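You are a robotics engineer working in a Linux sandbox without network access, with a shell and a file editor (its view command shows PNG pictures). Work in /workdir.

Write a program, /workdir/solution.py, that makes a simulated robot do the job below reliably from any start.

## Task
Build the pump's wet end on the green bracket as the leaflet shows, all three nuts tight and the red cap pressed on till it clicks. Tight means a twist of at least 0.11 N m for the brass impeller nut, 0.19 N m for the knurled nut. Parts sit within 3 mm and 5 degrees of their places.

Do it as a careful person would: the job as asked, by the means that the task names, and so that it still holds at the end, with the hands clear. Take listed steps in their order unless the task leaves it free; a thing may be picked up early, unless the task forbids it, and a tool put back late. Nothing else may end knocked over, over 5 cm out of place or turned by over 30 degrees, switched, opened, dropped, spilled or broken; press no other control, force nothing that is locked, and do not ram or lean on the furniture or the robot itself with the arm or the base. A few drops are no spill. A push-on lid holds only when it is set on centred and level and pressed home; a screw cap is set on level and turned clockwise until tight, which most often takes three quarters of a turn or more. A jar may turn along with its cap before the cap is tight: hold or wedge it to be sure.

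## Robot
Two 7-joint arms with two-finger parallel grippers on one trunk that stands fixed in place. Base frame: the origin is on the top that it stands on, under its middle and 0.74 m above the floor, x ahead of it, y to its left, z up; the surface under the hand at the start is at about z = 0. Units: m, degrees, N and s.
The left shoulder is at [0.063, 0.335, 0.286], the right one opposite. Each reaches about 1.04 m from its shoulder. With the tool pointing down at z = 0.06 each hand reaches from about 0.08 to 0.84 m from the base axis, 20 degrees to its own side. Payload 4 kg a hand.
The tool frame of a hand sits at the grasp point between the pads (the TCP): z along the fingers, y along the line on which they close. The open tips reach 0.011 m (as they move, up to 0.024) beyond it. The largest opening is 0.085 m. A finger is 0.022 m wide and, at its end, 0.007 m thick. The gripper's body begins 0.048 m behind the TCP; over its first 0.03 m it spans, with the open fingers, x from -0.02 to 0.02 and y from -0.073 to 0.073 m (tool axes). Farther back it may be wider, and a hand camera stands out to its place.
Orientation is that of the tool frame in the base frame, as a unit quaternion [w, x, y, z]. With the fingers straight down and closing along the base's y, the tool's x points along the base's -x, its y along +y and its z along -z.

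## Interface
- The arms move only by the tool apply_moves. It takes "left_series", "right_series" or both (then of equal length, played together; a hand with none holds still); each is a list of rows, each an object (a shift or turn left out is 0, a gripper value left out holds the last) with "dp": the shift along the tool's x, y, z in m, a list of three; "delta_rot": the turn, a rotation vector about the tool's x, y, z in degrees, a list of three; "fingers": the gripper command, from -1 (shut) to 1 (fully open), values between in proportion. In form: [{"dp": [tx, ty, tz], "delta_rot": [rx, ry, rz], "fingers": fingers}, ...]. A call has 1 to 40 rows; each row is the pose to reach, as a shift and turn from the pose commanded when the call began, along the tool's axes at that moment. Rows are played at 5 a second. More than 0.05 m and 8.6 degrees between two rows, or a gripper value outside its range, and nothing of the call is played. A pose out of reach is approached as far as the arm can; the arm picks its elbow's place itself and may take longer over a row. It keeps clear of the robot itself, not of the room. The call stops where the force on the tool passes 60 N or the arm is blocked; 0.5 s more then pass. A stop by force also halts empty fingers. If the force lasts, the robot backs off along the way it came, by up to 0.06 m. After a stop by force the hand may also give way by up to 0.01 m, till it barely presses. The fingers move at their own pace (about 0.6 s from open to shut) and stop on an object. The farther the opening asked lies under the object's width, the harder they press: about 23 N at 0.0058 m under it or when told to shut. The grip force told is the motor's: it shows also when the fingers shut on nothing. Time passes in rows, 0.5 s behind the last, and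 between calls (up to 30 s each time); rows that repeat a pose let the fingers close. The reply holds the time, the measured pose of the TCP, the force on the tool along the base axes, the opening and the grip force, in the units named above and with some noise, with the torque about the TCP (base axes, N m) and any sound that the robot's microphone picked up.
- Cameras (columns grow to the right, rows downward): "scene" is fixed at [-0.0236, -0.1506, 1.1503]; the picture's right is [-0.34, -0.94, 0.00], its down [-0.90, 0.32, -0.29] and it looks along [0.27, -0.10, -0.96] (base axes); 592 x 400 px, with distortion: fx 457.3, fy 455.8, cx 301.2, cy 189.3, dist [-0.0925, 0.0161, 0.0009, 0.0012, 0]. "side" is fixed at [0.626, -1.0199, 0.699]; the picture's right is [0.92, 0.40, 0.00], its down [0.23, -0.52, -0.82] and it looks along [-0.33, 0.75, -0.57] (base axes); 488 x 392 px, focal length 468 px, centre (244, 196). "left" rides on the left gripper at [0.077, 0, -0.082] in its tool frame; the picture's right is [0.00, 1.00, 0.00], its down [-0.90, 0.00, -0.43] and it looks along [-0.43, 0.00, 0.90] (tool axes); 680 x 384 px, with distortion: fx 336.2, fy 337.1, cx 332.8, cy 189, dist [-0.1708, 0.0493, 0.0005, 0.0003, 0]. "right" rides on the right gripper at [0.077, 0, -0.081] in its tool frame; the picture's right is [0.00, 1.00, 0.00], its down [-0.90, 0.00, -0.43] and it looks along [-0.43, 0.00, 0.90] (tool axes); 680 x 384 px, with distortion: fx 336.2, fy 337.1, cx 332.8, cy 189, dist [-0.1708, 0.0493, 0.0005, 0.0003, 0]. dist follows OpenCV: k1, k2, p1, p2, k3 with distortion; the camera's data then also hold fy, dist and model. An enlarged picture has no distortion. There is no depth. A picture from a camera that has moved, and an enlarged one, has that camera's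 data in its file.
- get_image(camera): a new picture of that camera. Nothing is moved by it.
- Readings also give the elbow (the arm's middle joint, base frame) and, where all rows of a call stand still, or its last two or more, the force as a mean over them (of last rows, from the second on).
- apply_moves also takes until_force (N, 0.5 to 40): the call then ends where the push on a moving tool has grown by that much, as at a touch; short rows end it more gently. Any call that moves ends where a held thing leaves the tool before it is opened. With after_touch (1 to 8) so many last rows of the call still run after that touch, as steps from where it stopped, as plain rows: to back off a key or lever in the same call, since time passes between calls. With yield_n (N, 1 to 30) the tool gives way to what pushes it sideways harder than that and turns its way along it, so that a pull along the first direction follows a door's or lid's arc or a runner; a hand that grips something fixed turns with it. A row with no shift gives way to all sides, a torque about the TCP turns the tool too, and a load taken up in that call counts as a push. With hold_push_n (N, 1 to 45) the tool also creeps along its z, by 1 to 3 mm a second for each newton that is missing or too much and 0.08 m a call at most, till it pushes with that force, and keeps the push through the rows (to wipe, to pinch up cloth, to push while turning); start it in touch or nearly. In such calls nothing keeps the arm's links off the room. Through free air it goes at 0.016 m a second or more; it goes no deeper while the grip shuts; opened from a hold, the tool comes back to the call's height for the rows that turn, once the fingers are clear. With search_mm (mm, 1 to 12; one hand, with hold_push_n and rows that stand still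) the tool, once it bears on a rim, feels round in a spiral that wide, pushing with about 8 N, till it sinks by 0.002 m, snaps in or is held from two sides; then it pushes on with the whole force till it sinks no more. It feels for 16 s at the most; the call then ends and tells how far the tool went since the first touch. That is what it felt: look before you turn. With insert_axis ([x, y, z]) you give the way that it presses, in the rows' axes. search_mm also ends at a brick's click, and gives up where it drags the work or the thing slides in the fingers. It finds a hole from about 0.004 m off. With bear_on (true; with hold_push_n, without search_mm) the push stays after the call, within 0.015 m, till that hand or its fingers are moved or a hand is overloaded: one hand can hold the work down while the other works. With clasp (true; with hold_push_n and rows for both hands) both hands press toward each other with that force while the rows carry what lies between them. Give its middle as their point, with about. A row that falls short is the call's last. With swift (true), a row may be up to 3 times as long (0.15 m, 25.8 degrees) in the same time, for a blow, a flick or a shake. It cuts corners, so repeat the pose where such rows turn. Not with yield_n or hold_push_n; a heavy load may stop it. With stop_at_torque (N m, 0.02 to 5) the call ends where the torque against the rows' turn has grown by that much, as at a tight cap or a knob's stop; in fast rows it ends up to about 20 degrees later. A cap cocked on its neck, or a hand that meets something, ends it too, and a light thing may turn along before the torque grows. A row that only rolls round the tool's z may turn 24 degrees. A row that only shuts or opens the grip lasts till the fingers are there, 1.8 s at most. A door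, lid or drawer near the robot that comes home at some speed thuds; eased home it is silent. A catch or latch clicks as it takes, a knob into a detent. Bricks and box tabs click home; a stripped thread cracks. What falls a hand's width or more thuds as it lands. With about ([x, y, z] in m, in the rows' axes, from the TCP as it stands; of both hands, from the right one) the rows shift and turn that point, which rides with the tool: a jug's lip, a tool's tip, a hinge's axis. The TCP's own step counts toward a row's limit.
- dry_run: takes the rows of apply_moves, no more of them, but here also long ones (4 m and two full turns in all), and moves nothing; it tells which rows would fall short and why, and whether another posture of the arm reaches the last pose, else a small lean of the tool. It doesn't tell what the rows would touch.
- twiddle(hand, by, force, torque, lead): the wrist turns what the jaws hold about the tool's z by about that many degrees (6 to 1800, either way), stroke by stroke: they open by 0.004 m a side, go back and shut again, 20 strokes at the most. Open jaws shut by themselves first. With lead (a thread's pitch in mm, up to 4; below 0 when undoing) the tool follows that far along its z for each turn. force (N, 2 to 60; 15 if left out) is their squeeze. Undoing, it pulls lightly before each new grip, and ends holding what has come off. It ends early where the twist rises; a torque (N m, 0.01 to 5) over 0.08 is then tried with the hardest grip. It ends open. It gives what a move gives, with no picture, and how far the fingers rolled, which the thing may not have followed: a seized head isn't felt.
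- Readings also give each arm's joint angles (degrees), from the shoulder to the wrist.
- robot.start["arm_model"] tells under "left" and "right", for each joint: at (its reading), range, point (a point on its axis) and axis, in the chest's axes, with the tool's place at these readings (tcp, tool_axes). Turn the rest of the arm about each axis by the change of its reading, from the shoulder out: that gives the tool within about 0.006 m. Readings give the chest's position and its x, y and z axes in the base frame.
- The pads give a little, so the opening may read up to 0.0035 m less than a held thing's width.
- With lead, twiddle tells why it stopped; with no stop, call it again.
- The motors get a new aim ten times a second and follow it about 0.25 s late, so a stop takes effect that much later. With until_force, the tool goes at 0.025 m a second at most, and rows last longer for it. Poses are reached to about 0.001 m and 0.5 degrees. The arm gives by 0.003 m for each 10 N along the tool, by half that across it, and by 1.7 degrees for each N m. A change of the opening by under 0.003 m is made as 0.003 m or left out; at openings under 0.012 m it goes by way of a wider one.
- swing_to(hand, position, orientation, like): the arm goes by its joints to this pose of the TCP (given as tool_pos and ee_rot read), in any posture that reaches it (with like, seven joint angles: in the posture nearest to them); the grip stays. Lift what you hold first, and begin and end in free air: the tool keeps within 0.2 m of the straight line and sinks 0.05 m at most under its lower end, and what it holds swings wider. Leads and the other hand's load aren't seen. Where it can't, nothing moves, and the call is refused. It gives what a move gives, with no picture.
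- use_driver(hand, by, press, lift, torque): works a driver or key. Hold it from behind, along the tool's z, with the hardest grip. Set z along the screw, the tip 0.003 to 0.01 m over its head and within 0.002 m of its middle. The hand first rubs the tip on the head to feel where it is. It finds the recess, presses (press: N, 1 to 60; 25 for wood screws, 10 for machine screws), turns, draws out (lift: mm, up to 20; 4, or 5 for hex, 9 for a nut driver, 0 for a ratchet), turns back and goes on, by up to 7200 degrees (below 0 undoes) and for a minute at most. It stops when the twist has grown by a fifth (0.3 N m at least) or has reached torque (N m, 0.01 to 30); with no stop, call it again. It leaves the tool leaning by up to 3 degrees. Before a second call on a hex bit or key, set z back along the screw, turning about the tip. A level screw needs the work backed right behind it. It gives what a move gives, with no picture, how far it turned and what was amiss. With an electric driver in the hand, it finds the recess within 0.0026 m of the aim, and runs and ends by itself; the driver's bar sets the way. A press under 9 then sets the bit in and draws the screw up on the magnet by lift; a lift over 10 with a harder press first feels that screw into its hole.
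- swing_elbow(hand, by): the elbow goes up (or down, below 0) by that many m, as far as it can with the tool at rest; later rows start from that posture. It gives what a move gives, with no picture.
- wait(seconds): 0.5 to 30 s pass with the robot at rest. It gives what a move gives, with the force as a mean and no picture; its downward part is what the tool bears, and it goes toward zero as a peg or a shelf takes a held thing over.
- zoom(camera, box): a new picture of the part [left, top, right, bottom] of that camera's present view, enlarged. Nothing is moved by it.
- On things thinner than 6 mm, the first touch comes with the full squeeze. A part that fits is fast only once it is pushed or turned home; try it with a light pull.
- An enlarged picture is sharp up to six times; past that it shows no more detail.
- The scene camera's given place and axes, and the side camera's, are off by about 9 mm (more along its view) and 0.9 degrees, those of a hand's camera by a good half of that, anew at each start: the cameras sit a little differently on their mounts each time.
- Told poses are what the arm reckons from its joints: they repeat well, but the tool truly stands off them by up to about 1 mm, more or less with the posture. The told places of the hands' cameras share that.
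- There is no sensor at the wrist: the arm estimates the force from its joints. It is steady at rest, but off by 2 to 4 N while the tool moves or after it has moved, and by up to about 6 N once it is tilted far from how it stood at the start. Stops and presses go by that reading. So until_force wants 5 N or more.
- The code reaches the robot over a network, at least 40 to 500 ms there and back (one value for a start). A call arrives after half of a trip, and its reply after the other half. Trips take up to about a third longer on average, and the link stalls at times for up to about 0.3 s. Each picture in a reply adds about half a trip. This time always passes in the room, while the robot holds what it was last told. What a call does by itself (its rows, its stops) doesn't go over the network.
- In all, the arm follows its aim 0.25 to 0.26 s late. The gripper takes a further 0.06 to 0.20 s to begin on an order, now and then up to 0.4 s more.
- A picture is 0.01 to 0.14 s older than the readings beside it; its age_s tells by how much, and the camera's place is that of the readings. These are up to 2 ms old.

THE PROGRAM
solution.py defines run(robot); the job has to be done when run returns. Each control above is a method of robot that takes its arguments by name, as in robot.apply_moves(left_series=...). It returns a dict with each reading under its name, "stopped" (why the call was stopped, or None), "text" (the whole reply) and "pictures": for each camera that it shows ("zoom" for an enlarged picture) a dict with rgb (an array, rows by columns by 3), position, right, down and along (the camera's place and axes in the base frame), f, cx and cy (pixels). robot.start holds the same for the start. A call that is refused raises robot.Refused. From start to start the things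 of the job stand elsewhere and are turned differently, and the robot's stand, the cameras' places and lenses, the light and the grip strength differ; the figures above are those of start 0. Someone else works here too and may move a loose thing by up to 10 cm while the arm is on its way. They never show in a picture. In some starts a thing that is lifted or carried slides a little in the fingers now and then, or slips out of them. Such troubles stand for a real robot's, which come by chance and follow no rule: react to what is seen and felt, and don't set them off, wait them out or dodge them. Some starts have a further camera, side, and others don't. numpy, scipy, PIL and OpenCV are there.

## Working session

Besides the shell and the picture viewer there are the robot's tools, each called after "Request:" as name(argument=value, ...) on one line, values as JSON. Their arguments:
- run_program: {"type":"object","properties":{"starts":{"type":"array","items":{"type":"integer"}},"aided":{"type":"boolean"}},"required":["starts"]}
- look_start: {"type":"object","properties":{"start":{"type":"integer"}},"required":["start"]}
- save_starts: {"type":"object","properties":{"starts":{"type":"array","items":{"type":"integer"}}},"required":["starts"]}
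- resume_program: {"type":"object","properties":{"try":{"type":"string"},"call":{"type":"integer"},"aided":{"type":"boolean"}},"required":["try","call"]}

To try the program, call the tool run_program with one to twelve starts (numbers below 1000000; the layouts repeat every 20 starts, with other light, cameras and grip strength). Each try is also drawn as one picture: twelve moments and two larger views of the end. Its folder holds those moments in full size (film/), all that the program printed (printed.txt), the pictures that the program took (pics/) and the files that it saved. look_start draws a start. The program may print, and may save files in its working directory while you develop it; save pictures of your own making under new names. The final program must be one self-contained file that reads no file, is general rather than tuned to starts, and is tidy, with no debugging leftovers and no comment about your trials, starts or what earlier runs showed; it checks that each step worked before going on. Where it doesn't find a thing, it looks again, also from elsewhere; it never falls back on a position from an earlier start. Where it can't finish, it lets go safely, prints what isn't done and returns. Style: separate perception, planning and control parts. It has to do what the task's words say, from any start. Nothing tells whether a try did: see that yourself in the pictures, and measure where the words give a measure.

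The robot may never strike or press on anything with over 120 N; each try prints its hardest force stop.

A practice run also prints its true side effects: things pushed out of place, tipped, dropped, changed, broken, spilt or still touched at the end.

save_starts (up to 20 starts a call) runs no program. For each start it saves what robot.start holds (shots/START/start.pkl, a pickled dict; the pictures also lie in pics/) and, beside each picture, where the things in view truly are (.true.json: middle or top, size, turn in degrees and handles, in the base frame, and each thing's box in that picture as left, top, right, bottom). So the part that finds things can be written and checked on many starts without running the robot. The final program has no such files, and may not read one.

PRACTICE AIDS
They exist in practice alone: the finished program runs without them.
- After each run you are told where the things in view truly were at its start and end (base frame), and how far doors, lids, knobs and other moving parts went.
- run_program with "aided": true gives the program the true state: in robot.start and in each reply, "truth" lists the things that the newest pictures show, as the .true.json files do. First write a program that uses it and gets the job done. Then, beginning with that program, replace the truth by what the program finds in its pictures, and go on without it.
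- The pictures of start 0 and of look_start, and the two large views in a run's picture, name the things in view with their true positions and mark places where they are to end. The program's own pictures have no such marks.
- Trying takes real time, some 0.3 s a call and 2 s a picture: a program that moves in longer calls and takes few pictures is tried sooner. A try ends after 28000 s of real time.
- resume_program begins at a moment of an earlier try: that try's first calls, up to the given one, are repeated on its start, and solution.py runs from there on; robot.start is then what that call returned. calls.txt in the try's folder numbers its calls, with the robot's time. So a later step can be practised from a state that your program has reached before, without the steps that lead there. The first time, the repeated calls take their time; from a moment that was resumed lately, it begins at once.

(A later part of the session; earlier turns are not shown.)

View /workdir/runs/054_start211/film.png

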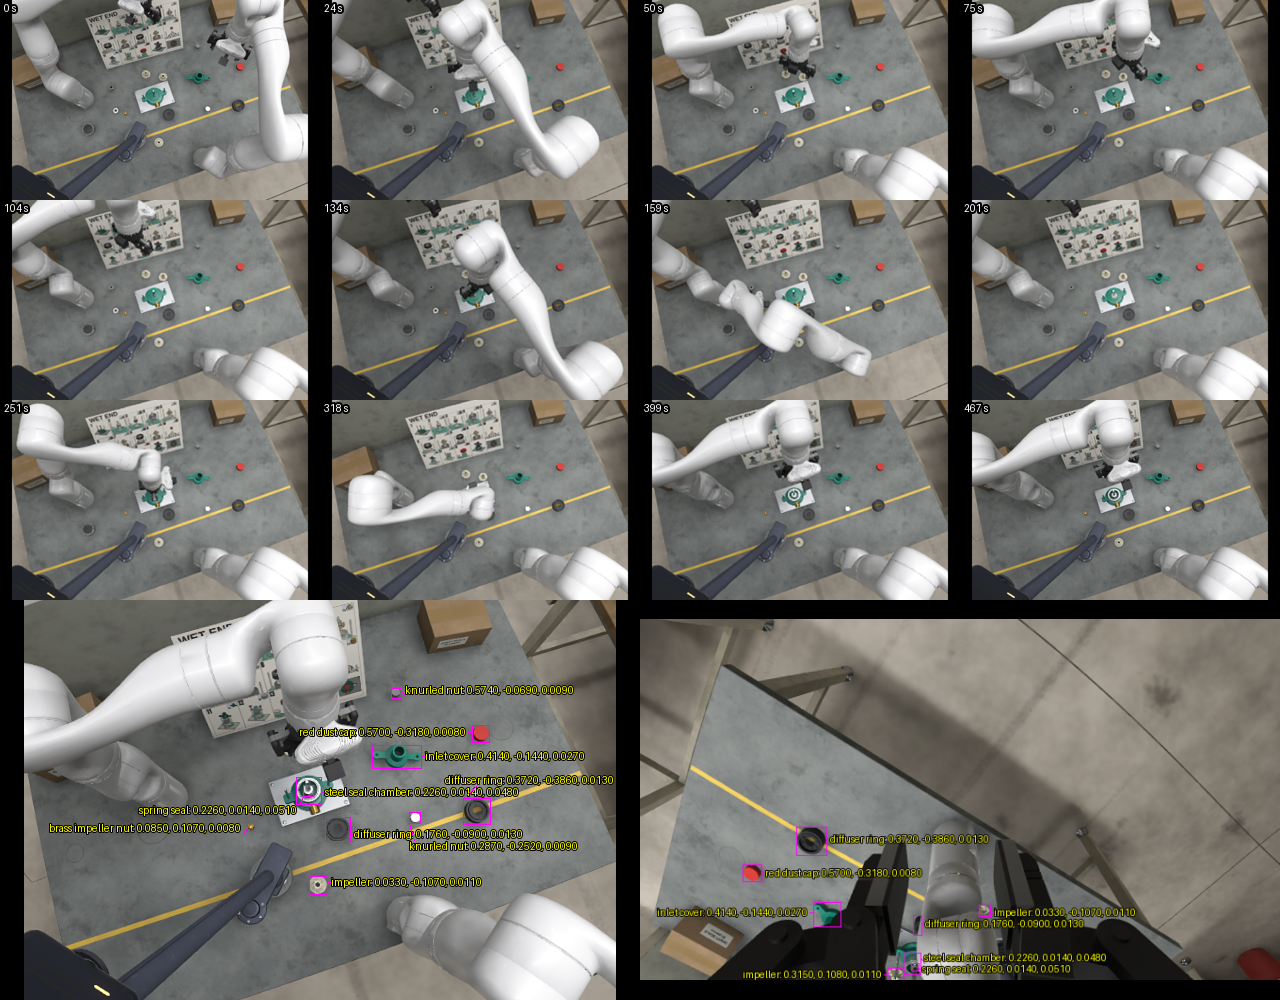

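```bash
cd /workdir; ls; wc -l src/*.py; rm -f runs/054_start212/log.pkl; df -h . | tail -1; cat src/f_hands.py
```

```text
__pycache__
dev
pics
runs
shots
solution.py
src
start0
tmp
   212 src/a_geometry.py
   278 src/b_catalogue.py
   204 src/c_vision.py
   336 src/d_finding.py
   495 src/e_planning.py
   252 src/f_hands.py
   263 src/g_crew.py
   445 src/h_job.py
  2485 total
/dev/vda        252G   28G   54G  35% /
# ======================================================================================
# Control: the hands
# ======================================================================================

ELBOW_FROM_WALL = 0.115  # the least distance of an elbow's middle


class Trouble(Exception):
    """A step did not work out."""


class Link:
    """The line to the robot, with its latest readings and the sounds that it has heard."""

    def __init__(self, robot):
        self.robot, self.readings, self.sounds = robot, robot.start, ""

    def call(self, name, **arguments):
        try:
            reply = getattr(self.robot, name)(**arguments)
        except self.robot.Refused as refusal:
            raise Trouble(f"the robot refused {name}: {refusal}") from refusal
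        if "left_tool_pos" in reply:
            self.readings = reply
        self.sounds += str(reply.get("heard") or "")
        return reply

    def has_heard(self, *sounds):
        return any(sound in self.sounds for sound in sounds)


class Hand:
    """One arm with its gripper and its camera."""

    def __init__(self, link, side):
        self.link, self.side, self.arm = link, side, Arm(link.readings, side)
        picture = link.readings["pictures"][side]
        self.lens = Lens(picture)
        self.told_mount = self.pose.inverse() @ told_camera(picture)
        self.mount_error = Pose()
        self.bracket = None        # where this hand finds the bracket
        self.aim = self.pose       # the pose last commanded
        self.opening = WIDEST      # the opening last commanded
        self.held = None           # a Thing, its pose in the tool frame
        self.grip = 0.0            # the opening at which it was taken

    def reading(self, name):
        return self.link.readings[f"{self.side}_{name}"]

    @property
    def pose(self):
        w, x, y, z = self.reading("ee_rot")
        return Pose(self.reading("tool_pos"), Rotation.from_quat([x, y, z, w]).as_matrix())

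    @property
    def width(self):
        return self.reading("grip_width")

    @property
    def angles(self):
        return np.array(self.reading("joint angles"))

    @property
    def twist(self):
        """How far the elbow has wandered round from its place on top."""
        return abs(self.angles[2])

    @property
    def winding(self):
        """How far the tool is rolled from the middle of the wrist's range."""
        roll = self.arm.sense * self.angles[6]
        return roll + wrap(self.arm.polar(self.aim)[3] - 180 - roll)

    @property
    def skeleton(self):
        return self.arm.skeleton(np.array(self.reading("elbow")), self.pose)

    @property
    def mount(self):
        return self.told_mount @ self.mount_error

    @property
    def body(self):
        """Points of the hand and of what it holds, in the tool frame."""
        if self.held:
            return np.vstack([hand_points(round(self.grip / MM)), self.held.pose.out(self.held.kind.hull)])
        return hand_points(round(max(self.opening, self.width) / MM))

    @property
    def load(self):
        """The pose of what it holds."""
        return self.pose @ self.held.pose

    def rows(self, poses):
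        steps = [self.aim.inverse() @ pose for pose in poses]
        fingers = float(np.clip(2 * self.opening / WIDEST - 1, -1, 1))
        rows = [{"dp": step.p.tolist(), "delta_rot": rotvec_of(step.R).tolist(), "fingers": fingers} for step in steps]
        return {f"{self.side}_series": rows}

    def safe_rows(self, poses, least_gap):
        """How many of the poses may go into one call: few that take the elbow near the wall, none too near."""
        gaps = self.arm.wall_gap(np.array(list(self.arm.elbow_path(self.angles, poses))))
        clear, far = (int(np.cumprod(gaps > least).sum()) for least in (least_gap, least_gap + 0.08))
        return min(clear, far + 4)

    def follow(self, poses, rest=0, **options):
        """Moves through the poses and rests for so many rows. Returns why it was stopped, or None."""
        poses, stopped, lifts = list(poses) + [poses[-1]] * rest, None, 0
        least_gap = min(ELBOW_FROM_WALL, self.arm.wall_gap(np.array(self.reading("elbow"))) - 8 * MM)
        while poses and not stopped:
            batch = list(takewhile(lambda pose: length(rotvec_of(self.aim.R.T @ pose.R)) < 165, poses[:40]))
            count = len(batch) if options else self.safe_rows(batch, least_gap)
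            if not count:
                lifts += 1
                self.link.call("swing_elbow", hand=self.side, by=0.3)
                stopped = "the elbow would meet the wall" if lifts > 12 else None
                continue
            stopped = self.link.call("apply_moves", **self.rows(poses[:count]), **options)["stopped"]
            self.aim, poses = poses[count - 1], poses[count:]
            if any("out of reach" in name for name in self.link.readings):
                stopped = stopped or "the arm fell short"
        if stopped or "hold_push_n" in options:
            self.aim = self.pose
        if self.held and (self.width < self.grip / 2 or "left the tool" in str(stopped)):
            name, self.held = self.held.kind.name, None
            raise Trouble(f"the {name} left the fingers")
        return stopped

    def move(self, goal, rest=0):
        """A straight move through free air."""
        stopped = self.follow(straight(self.aim, goal), rest)
        if stopped:
            raise Trouble(stopped)

    def feel(self, goal, force, step=0.01):
        """A slow straight move that ends at a touch, with the aim on its line. Returns the touch's height, or None."""
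        start, way = self.aim, goal.p - self.aim.p
        if not self.follow(straight(start, goal, step), rest=1, until_force=force):
            return None
        height = self.pose.p[2]
        self.follow([self.aim])
        self.aim = between(start, goal, (self.pose.p - start.p) @ way / max(way @ way, MM ** 2))
        return height

    def lower(self, goal, force, deep_enough, step=0.01):
        """Feels its way down toward the goal. Returns False if it is stopped twice at one height over deep_enough."""
        last = np.inf
        for _ in range(4):
            height = self.feel(goal, force, step)
            if height is None or height < deep_enough:
                if height and self.pose.p[2] > height + 0.7 * MM:
                    self.move(self.aim.at_height(height + 0.3 * MM))
                return True
            if abs(height - last) < MM:
                break
            last = height
            self.move(goal.at_height(last + 3 * MM), rest=1)
        return False

    def descend(self, goal, within):
        """Feels its way down to a goal to which the way ought to be free."""
        if not self.lower(goal, 8, goal.p[2] + within):
            raise Trouble("the hand met something")

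    def feel_about(self):
        """Bears down on what it touches and feels round in a small spiral for the way in."""
        self.follow([self.aim], rest=2, hold_push_n=9, search_mm=2, insert_axis=(-UP @ self.aim.R).tolist())

    def settle(self, goal, within=0.35 * MM):
        """Goes to a pose and takes out what the arm misses it by, unless it bears on something.

        Short steps stick, so each new try takes a run-up.
        """
        self.move(goal, rest=2)
        for attempt in range(7):
            miss, askew = self.pose.p - goal.p, length(rotvec_of(goal.R.T @ self.pose.R)) > 0.7
            is_there = length(miss[:2]) < within and abs(miss[2]) < MM and not askew
            if is_there or length(self.reading("force")) > 13:
                return
            self.aim = Pose(goal.p + miss * (1 if length(miss) > MM else 0.5), self.pose.R if askew else goal.R)
            self.follow([goal.shifted(direction(140 * attempt) * 2.5 * MM + UP * MM), goal], rest=2)

    def set_opening(self, opening):
        self.opening = opening
        self.follow([self.aim], rest=1)

    def let_go(self):
        self.held = None
        self.set_opening(min(WIDEST, self.grip + 9 * MM))

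    def swing(self, goal):
        """Goes by the joints to a pose high over everything, and into the posture with the elbow up."""
        x, y, z, w = Rotation.from_matrix(goal.R).as_quat()
        stopped = self.link.call("swing_to", hand=self.side, position=goal.p.tolist(), orientation=[w, x, y, z],
                                 like=self.arm.posture(goal).tolist())["stopped"]
        self.aim = self.pose if stopped else goal
        if stopped:
            raise Trouble(stopped)

    def can_follow(self, poses):
        """Whether the robot finds these poses in reach and clear of itself."""
        poses = poses[::-1][::len(poses) // 40 + 1][::-1]
        return "fall short" not in self.link.call("dry_run", **self.rows(poses))["text"]

    def roll(self, by):
        now = self.arm.polar(self.aim)
        stopped = self.follow(sweep(self.arm, [now, now + [0, 0, 0, by, 0]]), rest=1)
        if stopped:
            raise Trouble(stopped)

    def unwind(self):
        """Rolls back by a flat or two if the wrist is near the end of its range."""
        if abs(self.winding) > 145 or abs(self.angles[6]) > 150:
            self.roll(-120 * np.sign(self.winding))

    def twiddle(self, by, pitch, torque):
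        """Turns the nut between the open fingers. Returns whether the twist rose to the torque.

        The hand first goes back by whole flats, so that its strokes keep to the middle of the wrist's range.
        """
        flats = round((np.sign(by) * min(abs(by), 180) / 2 - self.winding) / 60)
        if flats:
            self.roll(60 * flats)
        reply = self.link.call("twiddle", hand=self.side, by=float(by), force=15, torque=torque, lead=pitch)
        stopped = reply["stopped"]
        self.aim, self.opening = Pose.tool(self.pose.p, self.pose.yaw), self.width
        if stopped and "twist" not in stopped:
            raise Trouble(stopped)
        self.unwind()
        return bool(stopped)

    def view_of(self, picture):
        """A picture of this hand's camera, with the fingers marked as hiding what lies behind them."""
        camera = told_camera(picture) @ self.mount_error
        view = View(picture, camera, camera @ self.mount.inverse())
        for low, high in finger_boxes(self.width):
            view.cover(view.tool.out(box_points(np.minimum(low, high) - MM, np.maximum(low, high) + MM)))
        return view

    def look(self, points=None):
        """A view of everything ahead, or an enlarged one of these points."""
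        if points is None:
            return self.view_of(self.link.call("get_image", camera=self.side)["pictures"][self.side])
        pixels = self.lens.pixels((self.pose @ self.mount).into(points))
        return self.zoom(zoom_box(pixels, self.lens.size))

    def look_at(self, thing, margin=5 * MM):
        low, high = np.array([[-1, -1, 0], [1, 1, 0]]) * thing.kind.radius + [[0, 0, 0], [0, 0, thing.kind.height]]
        return self.look(thing.pose.out(box_points(low - margin, high + margin)))

    def zoom(self, box):
        return self.view_of(self.link.call("zoom", camera=self.side, box=box)["pictures"]["zoom"])
```

```bash
cd /workdir; cat src/g_crew.py
```

```text
# ======================================================================================
# Control: getting about, and looking round the bench
# ======================================================================================

MOST_TWIST = 55
# The yaws and leans from which a hand looks at the bracket.
ROUND_THE_BRACKET = ((180, 15), (115, -10), (245, -10), (180, -25), (140, 10), (220, 10), (90, 0), (270, 0))


class Crew:
    """The two hands. One of them works while the other waits out of the way."""

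    def __init__(self, robot):
        self.link = Link(robot)
        self.hands = {side: Hand(self.link, side) for side in SIDES}
        self.arms = {side: hand.arm for side, hand in self.hands.items()}
        self.room = Room(self.arms.values())
        self.active = None

    def other(self, hand):
        return next(other for other in self.hands.values() if other is not hand)

    def go(self, hand, goal, rest=0):
        route = plan_route(hand.arm, self.room, hand.aim, goal, hand.body, hand.held)
        stopped = hand.follow(route, rest) if route else "there is no clear way"
        if stopped:
            raise Trouble(stopped)

    def try_to_go(self, hand, goal, beyond=()):
        """Goes to the goal, and comes to rest there, if the robot can get there and to the poses beyond it."""
        route = plan_route(hand.arm, self.room, hand.aim, goal, hand.body if hand.held else hand_points(85), hand.held)
        if not route or not hand.can_follow(route + list(beyond)):
            return False
        stopped = hand.follow(route, rest=4)
        if stopped:
            raise Trouble(stopped)
        return True

    def go_home(self, hand, most_twist=MOST_TWIST):
        """Takes a hand high over the bench, and there brings its elbow up again if it has wandered."""
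        home = plan_home(hand.arm, self.room, hand.arm.polar(hand.aim)[3])
        self.go(hand, home)
        if hand.twist > most_twist:
            hand.swing(home)

    def park(self, hand):
        self.go_home(hand)
        hand.swing(hand.arm.parking)
        self.active = None

    def park_both(self):
        """Gives each arm its place to wait and takes it there, the one that is in the other's way first."""
        waiting = sorted(self.hands.values(), key=lambda hand: length(hand.pose.p - self.room.bracket.p))
        for hand in waiting:
            hand.arm.parking = plan_parking(hand.arm, self.room, self.other(hand).arm)
        for _ in range(6):
            hand = waiting.pop(0)
            hand.arm.neighbour = self.other(hand).skeleton
            try:
                self.park(hand)
            except Trouble:
                waiting.append(hand)
            if not waiting:
                for hand in self.hands.values():
                    hand.arm.neighbour = self.other(hand).skeleton
                return
        raise Trouble("the arms cannot get out of each other's way")

    def engage(self, hand):
        """Makes this the working hand, with its elbow well up."""
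        if self.active is not hand:
            if self.active:
                self.park(self.active)
            hand.arm.neighbour = self.other(hand).skeleton
            hand.swing(plan_home(hand.arm, self.room))
            self.active = hand
        elif hand.twist > MOST_TWIST and not hand.held:
            self.go_home(hand)

    def travel(self, hand, goal, rest=0):
        self.engage(hand)
        self.go(hand, goal, rest)

    def turn_eye(self, hand, point, yaw, lean, distance):
        """Turns the hand's camera on a point, from about the side that is asked. Returns whether that could be done."""
        self.engage(hand)
        poses = plan_eyes(hand.arm, self.room, hand.mount, point, yaw, lean, distance)
        return any(self.try_to_go(hand, pose) for pose in islice(poses, 8))


class Scout:
    """Finds out where things are, and enters them in the room."""

    def __init__(self, crew):
        self.crew, self.room, self.hands = crew, crew.room, list(crew.hands.values())
        pictures = crew.link.readings["pictures"]
        self.fixed_cameras = {name: Lens(picture) for name, picture in pictures.items() if name not in SIDES}

    def fixed_view(self, camera, box=None):
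        if box:
            picture = self.crew.link.call("zoom", camera=camera, box=box)["pictures"]["zoom"]
        else:
            picture = self.crew.link.call("get_image", camera=camera)["pictures"][camera]
        return View(picture, told_camera(picture))

    def wide_views(self):
        return [self.fixed_view(camera) for camera in self.fixed_cameras] + [hand.look() for hand in self.hands]

    def enlarged_views(self):
        return [self.fixed_view(camera, box)
                for camera, lens in self.fixed_cameras.items() for box in tile_boxes(lens.size)]

    def map_bench(self):
        """Finds the bracket and the leaflet, and takes the arms out of the way."""
        self.room.bracket, views = self.seek_bracket()
        self.place_leaflet(views, self.room.bracket.nudged([0, 300, 0, 0, 0, 0]))
        self.crew.park_both()

    def seek_bracket(self):
        """Returns the bracket's pose and the views taken. Till it is found, the hands only draw back and turn."""
        for turn_by in (0, 0, 45, -45, 90, -90, None):
            views = self.wide_views()
            bracket = find_bracket(views[-2:]) or find_bracket(self.enlarged_views())
            if bracket:
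                return bracket, views
            for hand in self.hands if turn_by is not None else ():
                now = hand.arm.polar(hand.aim)
                drawn_back = np.r_[min(now[0], 0.3), now[1], HOME_HEIGHT, now[3:]]
                turned = np.r_[drawn_back[:3], 180 + turn_by, 0] if now[0] < 0.31 else drawn_back
                hand.follow(sweep(hand.arm, [now, drawn_back, turned]), rest=3)
        raise Trouble("the bracket is nowhere to be seen")

    def place_leaflet(self, views, near):
        leaflet, _ = fit_leaflet(views, near, 0.15, np.arange(-9, 10, 3))
        self.room.leaflet, _ = fit_leaflet(views, leaflet, 0.02, np.arange(-3, 4))

    def bracket_shape(self, bracket):
        return BRACKET.shape.among([(thing.kind.shape, bracket.inverse() @ thing.pose) for thing in self.room.built])

    def calibrate(self, hand):
        """Looks at the bracket from several sides, to learn how the hand's camera sits and where the bracket is."""
        if hand.bracket:
            return
        near, sightings, span = self.room.bracket, [], 0.04
        hand.opening = WIDEST
        for yaw, lean in ROUND_THE_BRACKET:
            if not self.crew.turn_eye(hand, near.out([0, 0, 0.06]), yaw, lean, 0.29):
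                continue
            low, high = (-0.07 - span, -0.05 - span, 0), (0.07 + span, 0.05 + span, SHAFT_TOP)
            view = hand.look(near.out(box_points(low, high)))
            seen = fit_bracket_closely(view, self.bracket_shape(near), near, span)
            if seen.score > 0.45:
                sightings.append((view.camera, view.camera.inverse() @ seen.pose))
                near, span = Pose.upright(seen.pose.p * [1, 1, 0], seen.pose.yaw), 0.02
            answers = [solve_mount(chosen, near) for chosen in combinations(sightings, 4)]
            mount_error, bracket, miss = min(answers, key=lambda answer: answer[2], default=(None, None, np.inf))
            if miss < 0.5 * MM:
                first = not any(other.bracket for other in self.hands)
                hand.mount_error, hand.bracket, self.room.bracket = mount_error, bracket, bracket
                if first:
                    self.check_leaflet(hand)
                return
        raise Trouble(f"the {hand.side} camera's views of the bracket do not agree")

    def check_leaflet(self, hand):
        """Looks at the leaflet with a camera that is known to be true."""
        leaflet = self.room.leaflet
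        yaw = (leaflet.yaw + 90 - heading(leaflet.p - hand.arm.shoulder)) % 360
        if self.crew.turn_eye(hand, leaflet.out([0, -0.07, 0.04]), np.clip(yaw, 110, 250), 0, 0.45):
            self.place_leaflet([hand.look()], leaflet)

    def mask(self, view):
        """Marks what hides the bench in a view. While a fallen part is missing, the plate's top counts as bench."""
        profile = (LEAFLET_FOOT * 1.06, -LEAFLET_FOOT, LEAFLET_FOOT + LEAFLET_RISE * [1, 1, 1.03])
        corners = [point + [sign * 0.51 * LEAFLET_SIZE[0], 0, 0] for sign in (1, -1) for point in profile]
        view.cover(self.room.leaflet.out(np.vstack([np.linspace(a, b, 12) for a, b in product(corners, corners)])))
        for box in PLATE_RIMS if self.misses_any(self.room.upset) else [PLATE]:
            view.cover(self.room.bracket.out(box_points(box[0] * [1, 1, 0] - MM, box[1] + MM)))
        view.cover(box_points(*STAND_PLATE, 0.02))
        for thing in [Thing(BRACKET, self.room.bracket)] + self.room.built:
            for drum in thing.kind.drums:
                view.cover(thing.pose.out(drum))
        for x, y, radius, top in self.room.robot:
            view.cover(np.vstack([ring_points(radius, z, 8) for z in np.linspace(0, top, 12)]) + [x, y, 0])
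        return view

    def missing(self, kind):
        """How many parts of a kind are neither built in nor known to be on the bench."""
        return self.room.unbuilt(kind) - len(self.room.known(kind))

    def misses_any(self, kinds):
        return any(self.missing(kind) > 0 for kind in kinds)

    def identify(self, hand, guesses):
        """Takes an enlarged look at a place; returns the part that stands there, or None."""
        largest = max(guesses, key=lambda guess: guess.kind.radius)
        span = 12 * MM if any(guess.kind in self.room.upset for guess in guesses) else 4 * MM
        return recognise(self.mask(hand.look_at(largest, span + 4 * MM)), guesses, span, self.room.possible())

    def scan(self, hand, views):
        """Enters the parts that these views of the hand's camera show."""
        guesses = []
        for top, kind in product([TopView(self.mask(view)) for view in views], filter(self.room.unbuilt, PARTS)):
            guesses += top.candidates(kind, 0.28 if kind.faint else 0.45)
            if kind in self.room.upset and self.missing(kind) > 0:
                guesses += top.lumps(kind)
        guesses = [replace(guess, pose=self.room.resting_pose(guess.pose, views[0].camera.p)) for guess in guesses]
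        guesses.sort(key=lambda guess: -guess.score)
        for sign, known in self.room.cartons.items():
            self.room.cartons[sign] = free_of_cartons(views, self.room.leaflet, sign, known)
        while guesses:
            place = guesses[0].pose.p
            here = [guess for guess in guesses if length(guess.pose.p - place) < 12 * MM]
            guesses = [guess for guess in guesses if guess not in here]
            on_free_bench = self.room.gaps(place[None] + UP * 0.005, self.room.robot)[0] > -0.02
            is_new = all(length(thing.pose.p - place) > min(thing.kind.radius, 0.022) + 0.008
                         for thing in self.room.known())
            thing = self.identify(hand, here) if on_free_bench and is_new else None
            if thing:
                self.enter(thing)

    def enter(self, thing):
        """Adds a part to the room. If that makes one too many stand upright, the nearest has been moved there."""
        distance = lambda other: length(other.pose.p - thing.pose.p)
        self.room.loose = [other for other in self.room.loose if other.is_sure or distance(other) > 0.02]
        thing.doubted = len(self.room.misses_at(thing)) >= 2
        others = [other for other in self.room.known(thing.kind) if other.kind is thing.kind]
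        if thing.is_sure and len(others) >= self.room.unbuilt(thing.kind) > 0:
            self.room.loose.remove(min(others, key=distance))
        self.room.loose.append(thing)

    def survey(self, kinds, around, height, looks):
        """Looks over the bench, outward from a place, until no part of these kinds is missing."""
        cells = self.room.free_cells()
        worth = np.exp(-np.linalg.norm(cells - around * [1, 1, 0], axis=1) / 0.15)
        for _ in range(looks):
            if not self.misses_any(kinds):
                return
            hands = sorted(self.hands, key=lambda hand: hand is not self.crew.active)
            hand, pose = plan_lookout(hands, self.room, cells, worth, height)
            if hand is None:
                return
            self.calibrate(hand)
            hand.opening = WIDEST
            self.crew.engage(hand)
            eye = (pose @ hand.mount).p
            near = np.linalg.norm((cells - eye)[:, :2], axis=1) < eye[2]
            worth[near] *= 0.7
            if self.crew.try_to_go(hand, pose):
                views = [hand.zoom(box) for box in tile_boxes(hand.lens.size)]
                self.scan(hand, views)
                patches = cells[:, None] + ring_points(0.025, 0.01, 6)
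                shown = np.any([view.shows(view.pixels(patches)).all(1) for view in views], axis=0)
                worth[near & shown & self.room.in_sight(eye, cells)] *= 0.02

    def search_round_bracket(self, kind):
        """Looks for a part on and beside the bracket's plate, where it may be hidden from all sides but one."""
        hand, bracket = self.crew.active, self.room.bracket
        for yaw, lean in ROUND_THE_BRACKET[:4]:
            if self.missing(kind) > 0 and self.crew.turn_eye(hand, bracket.p, yaw, lean, 0.35):
                self.scan(hand, [hand.look(bracket.out(box_points(*PLATE * 1.4)))])
```

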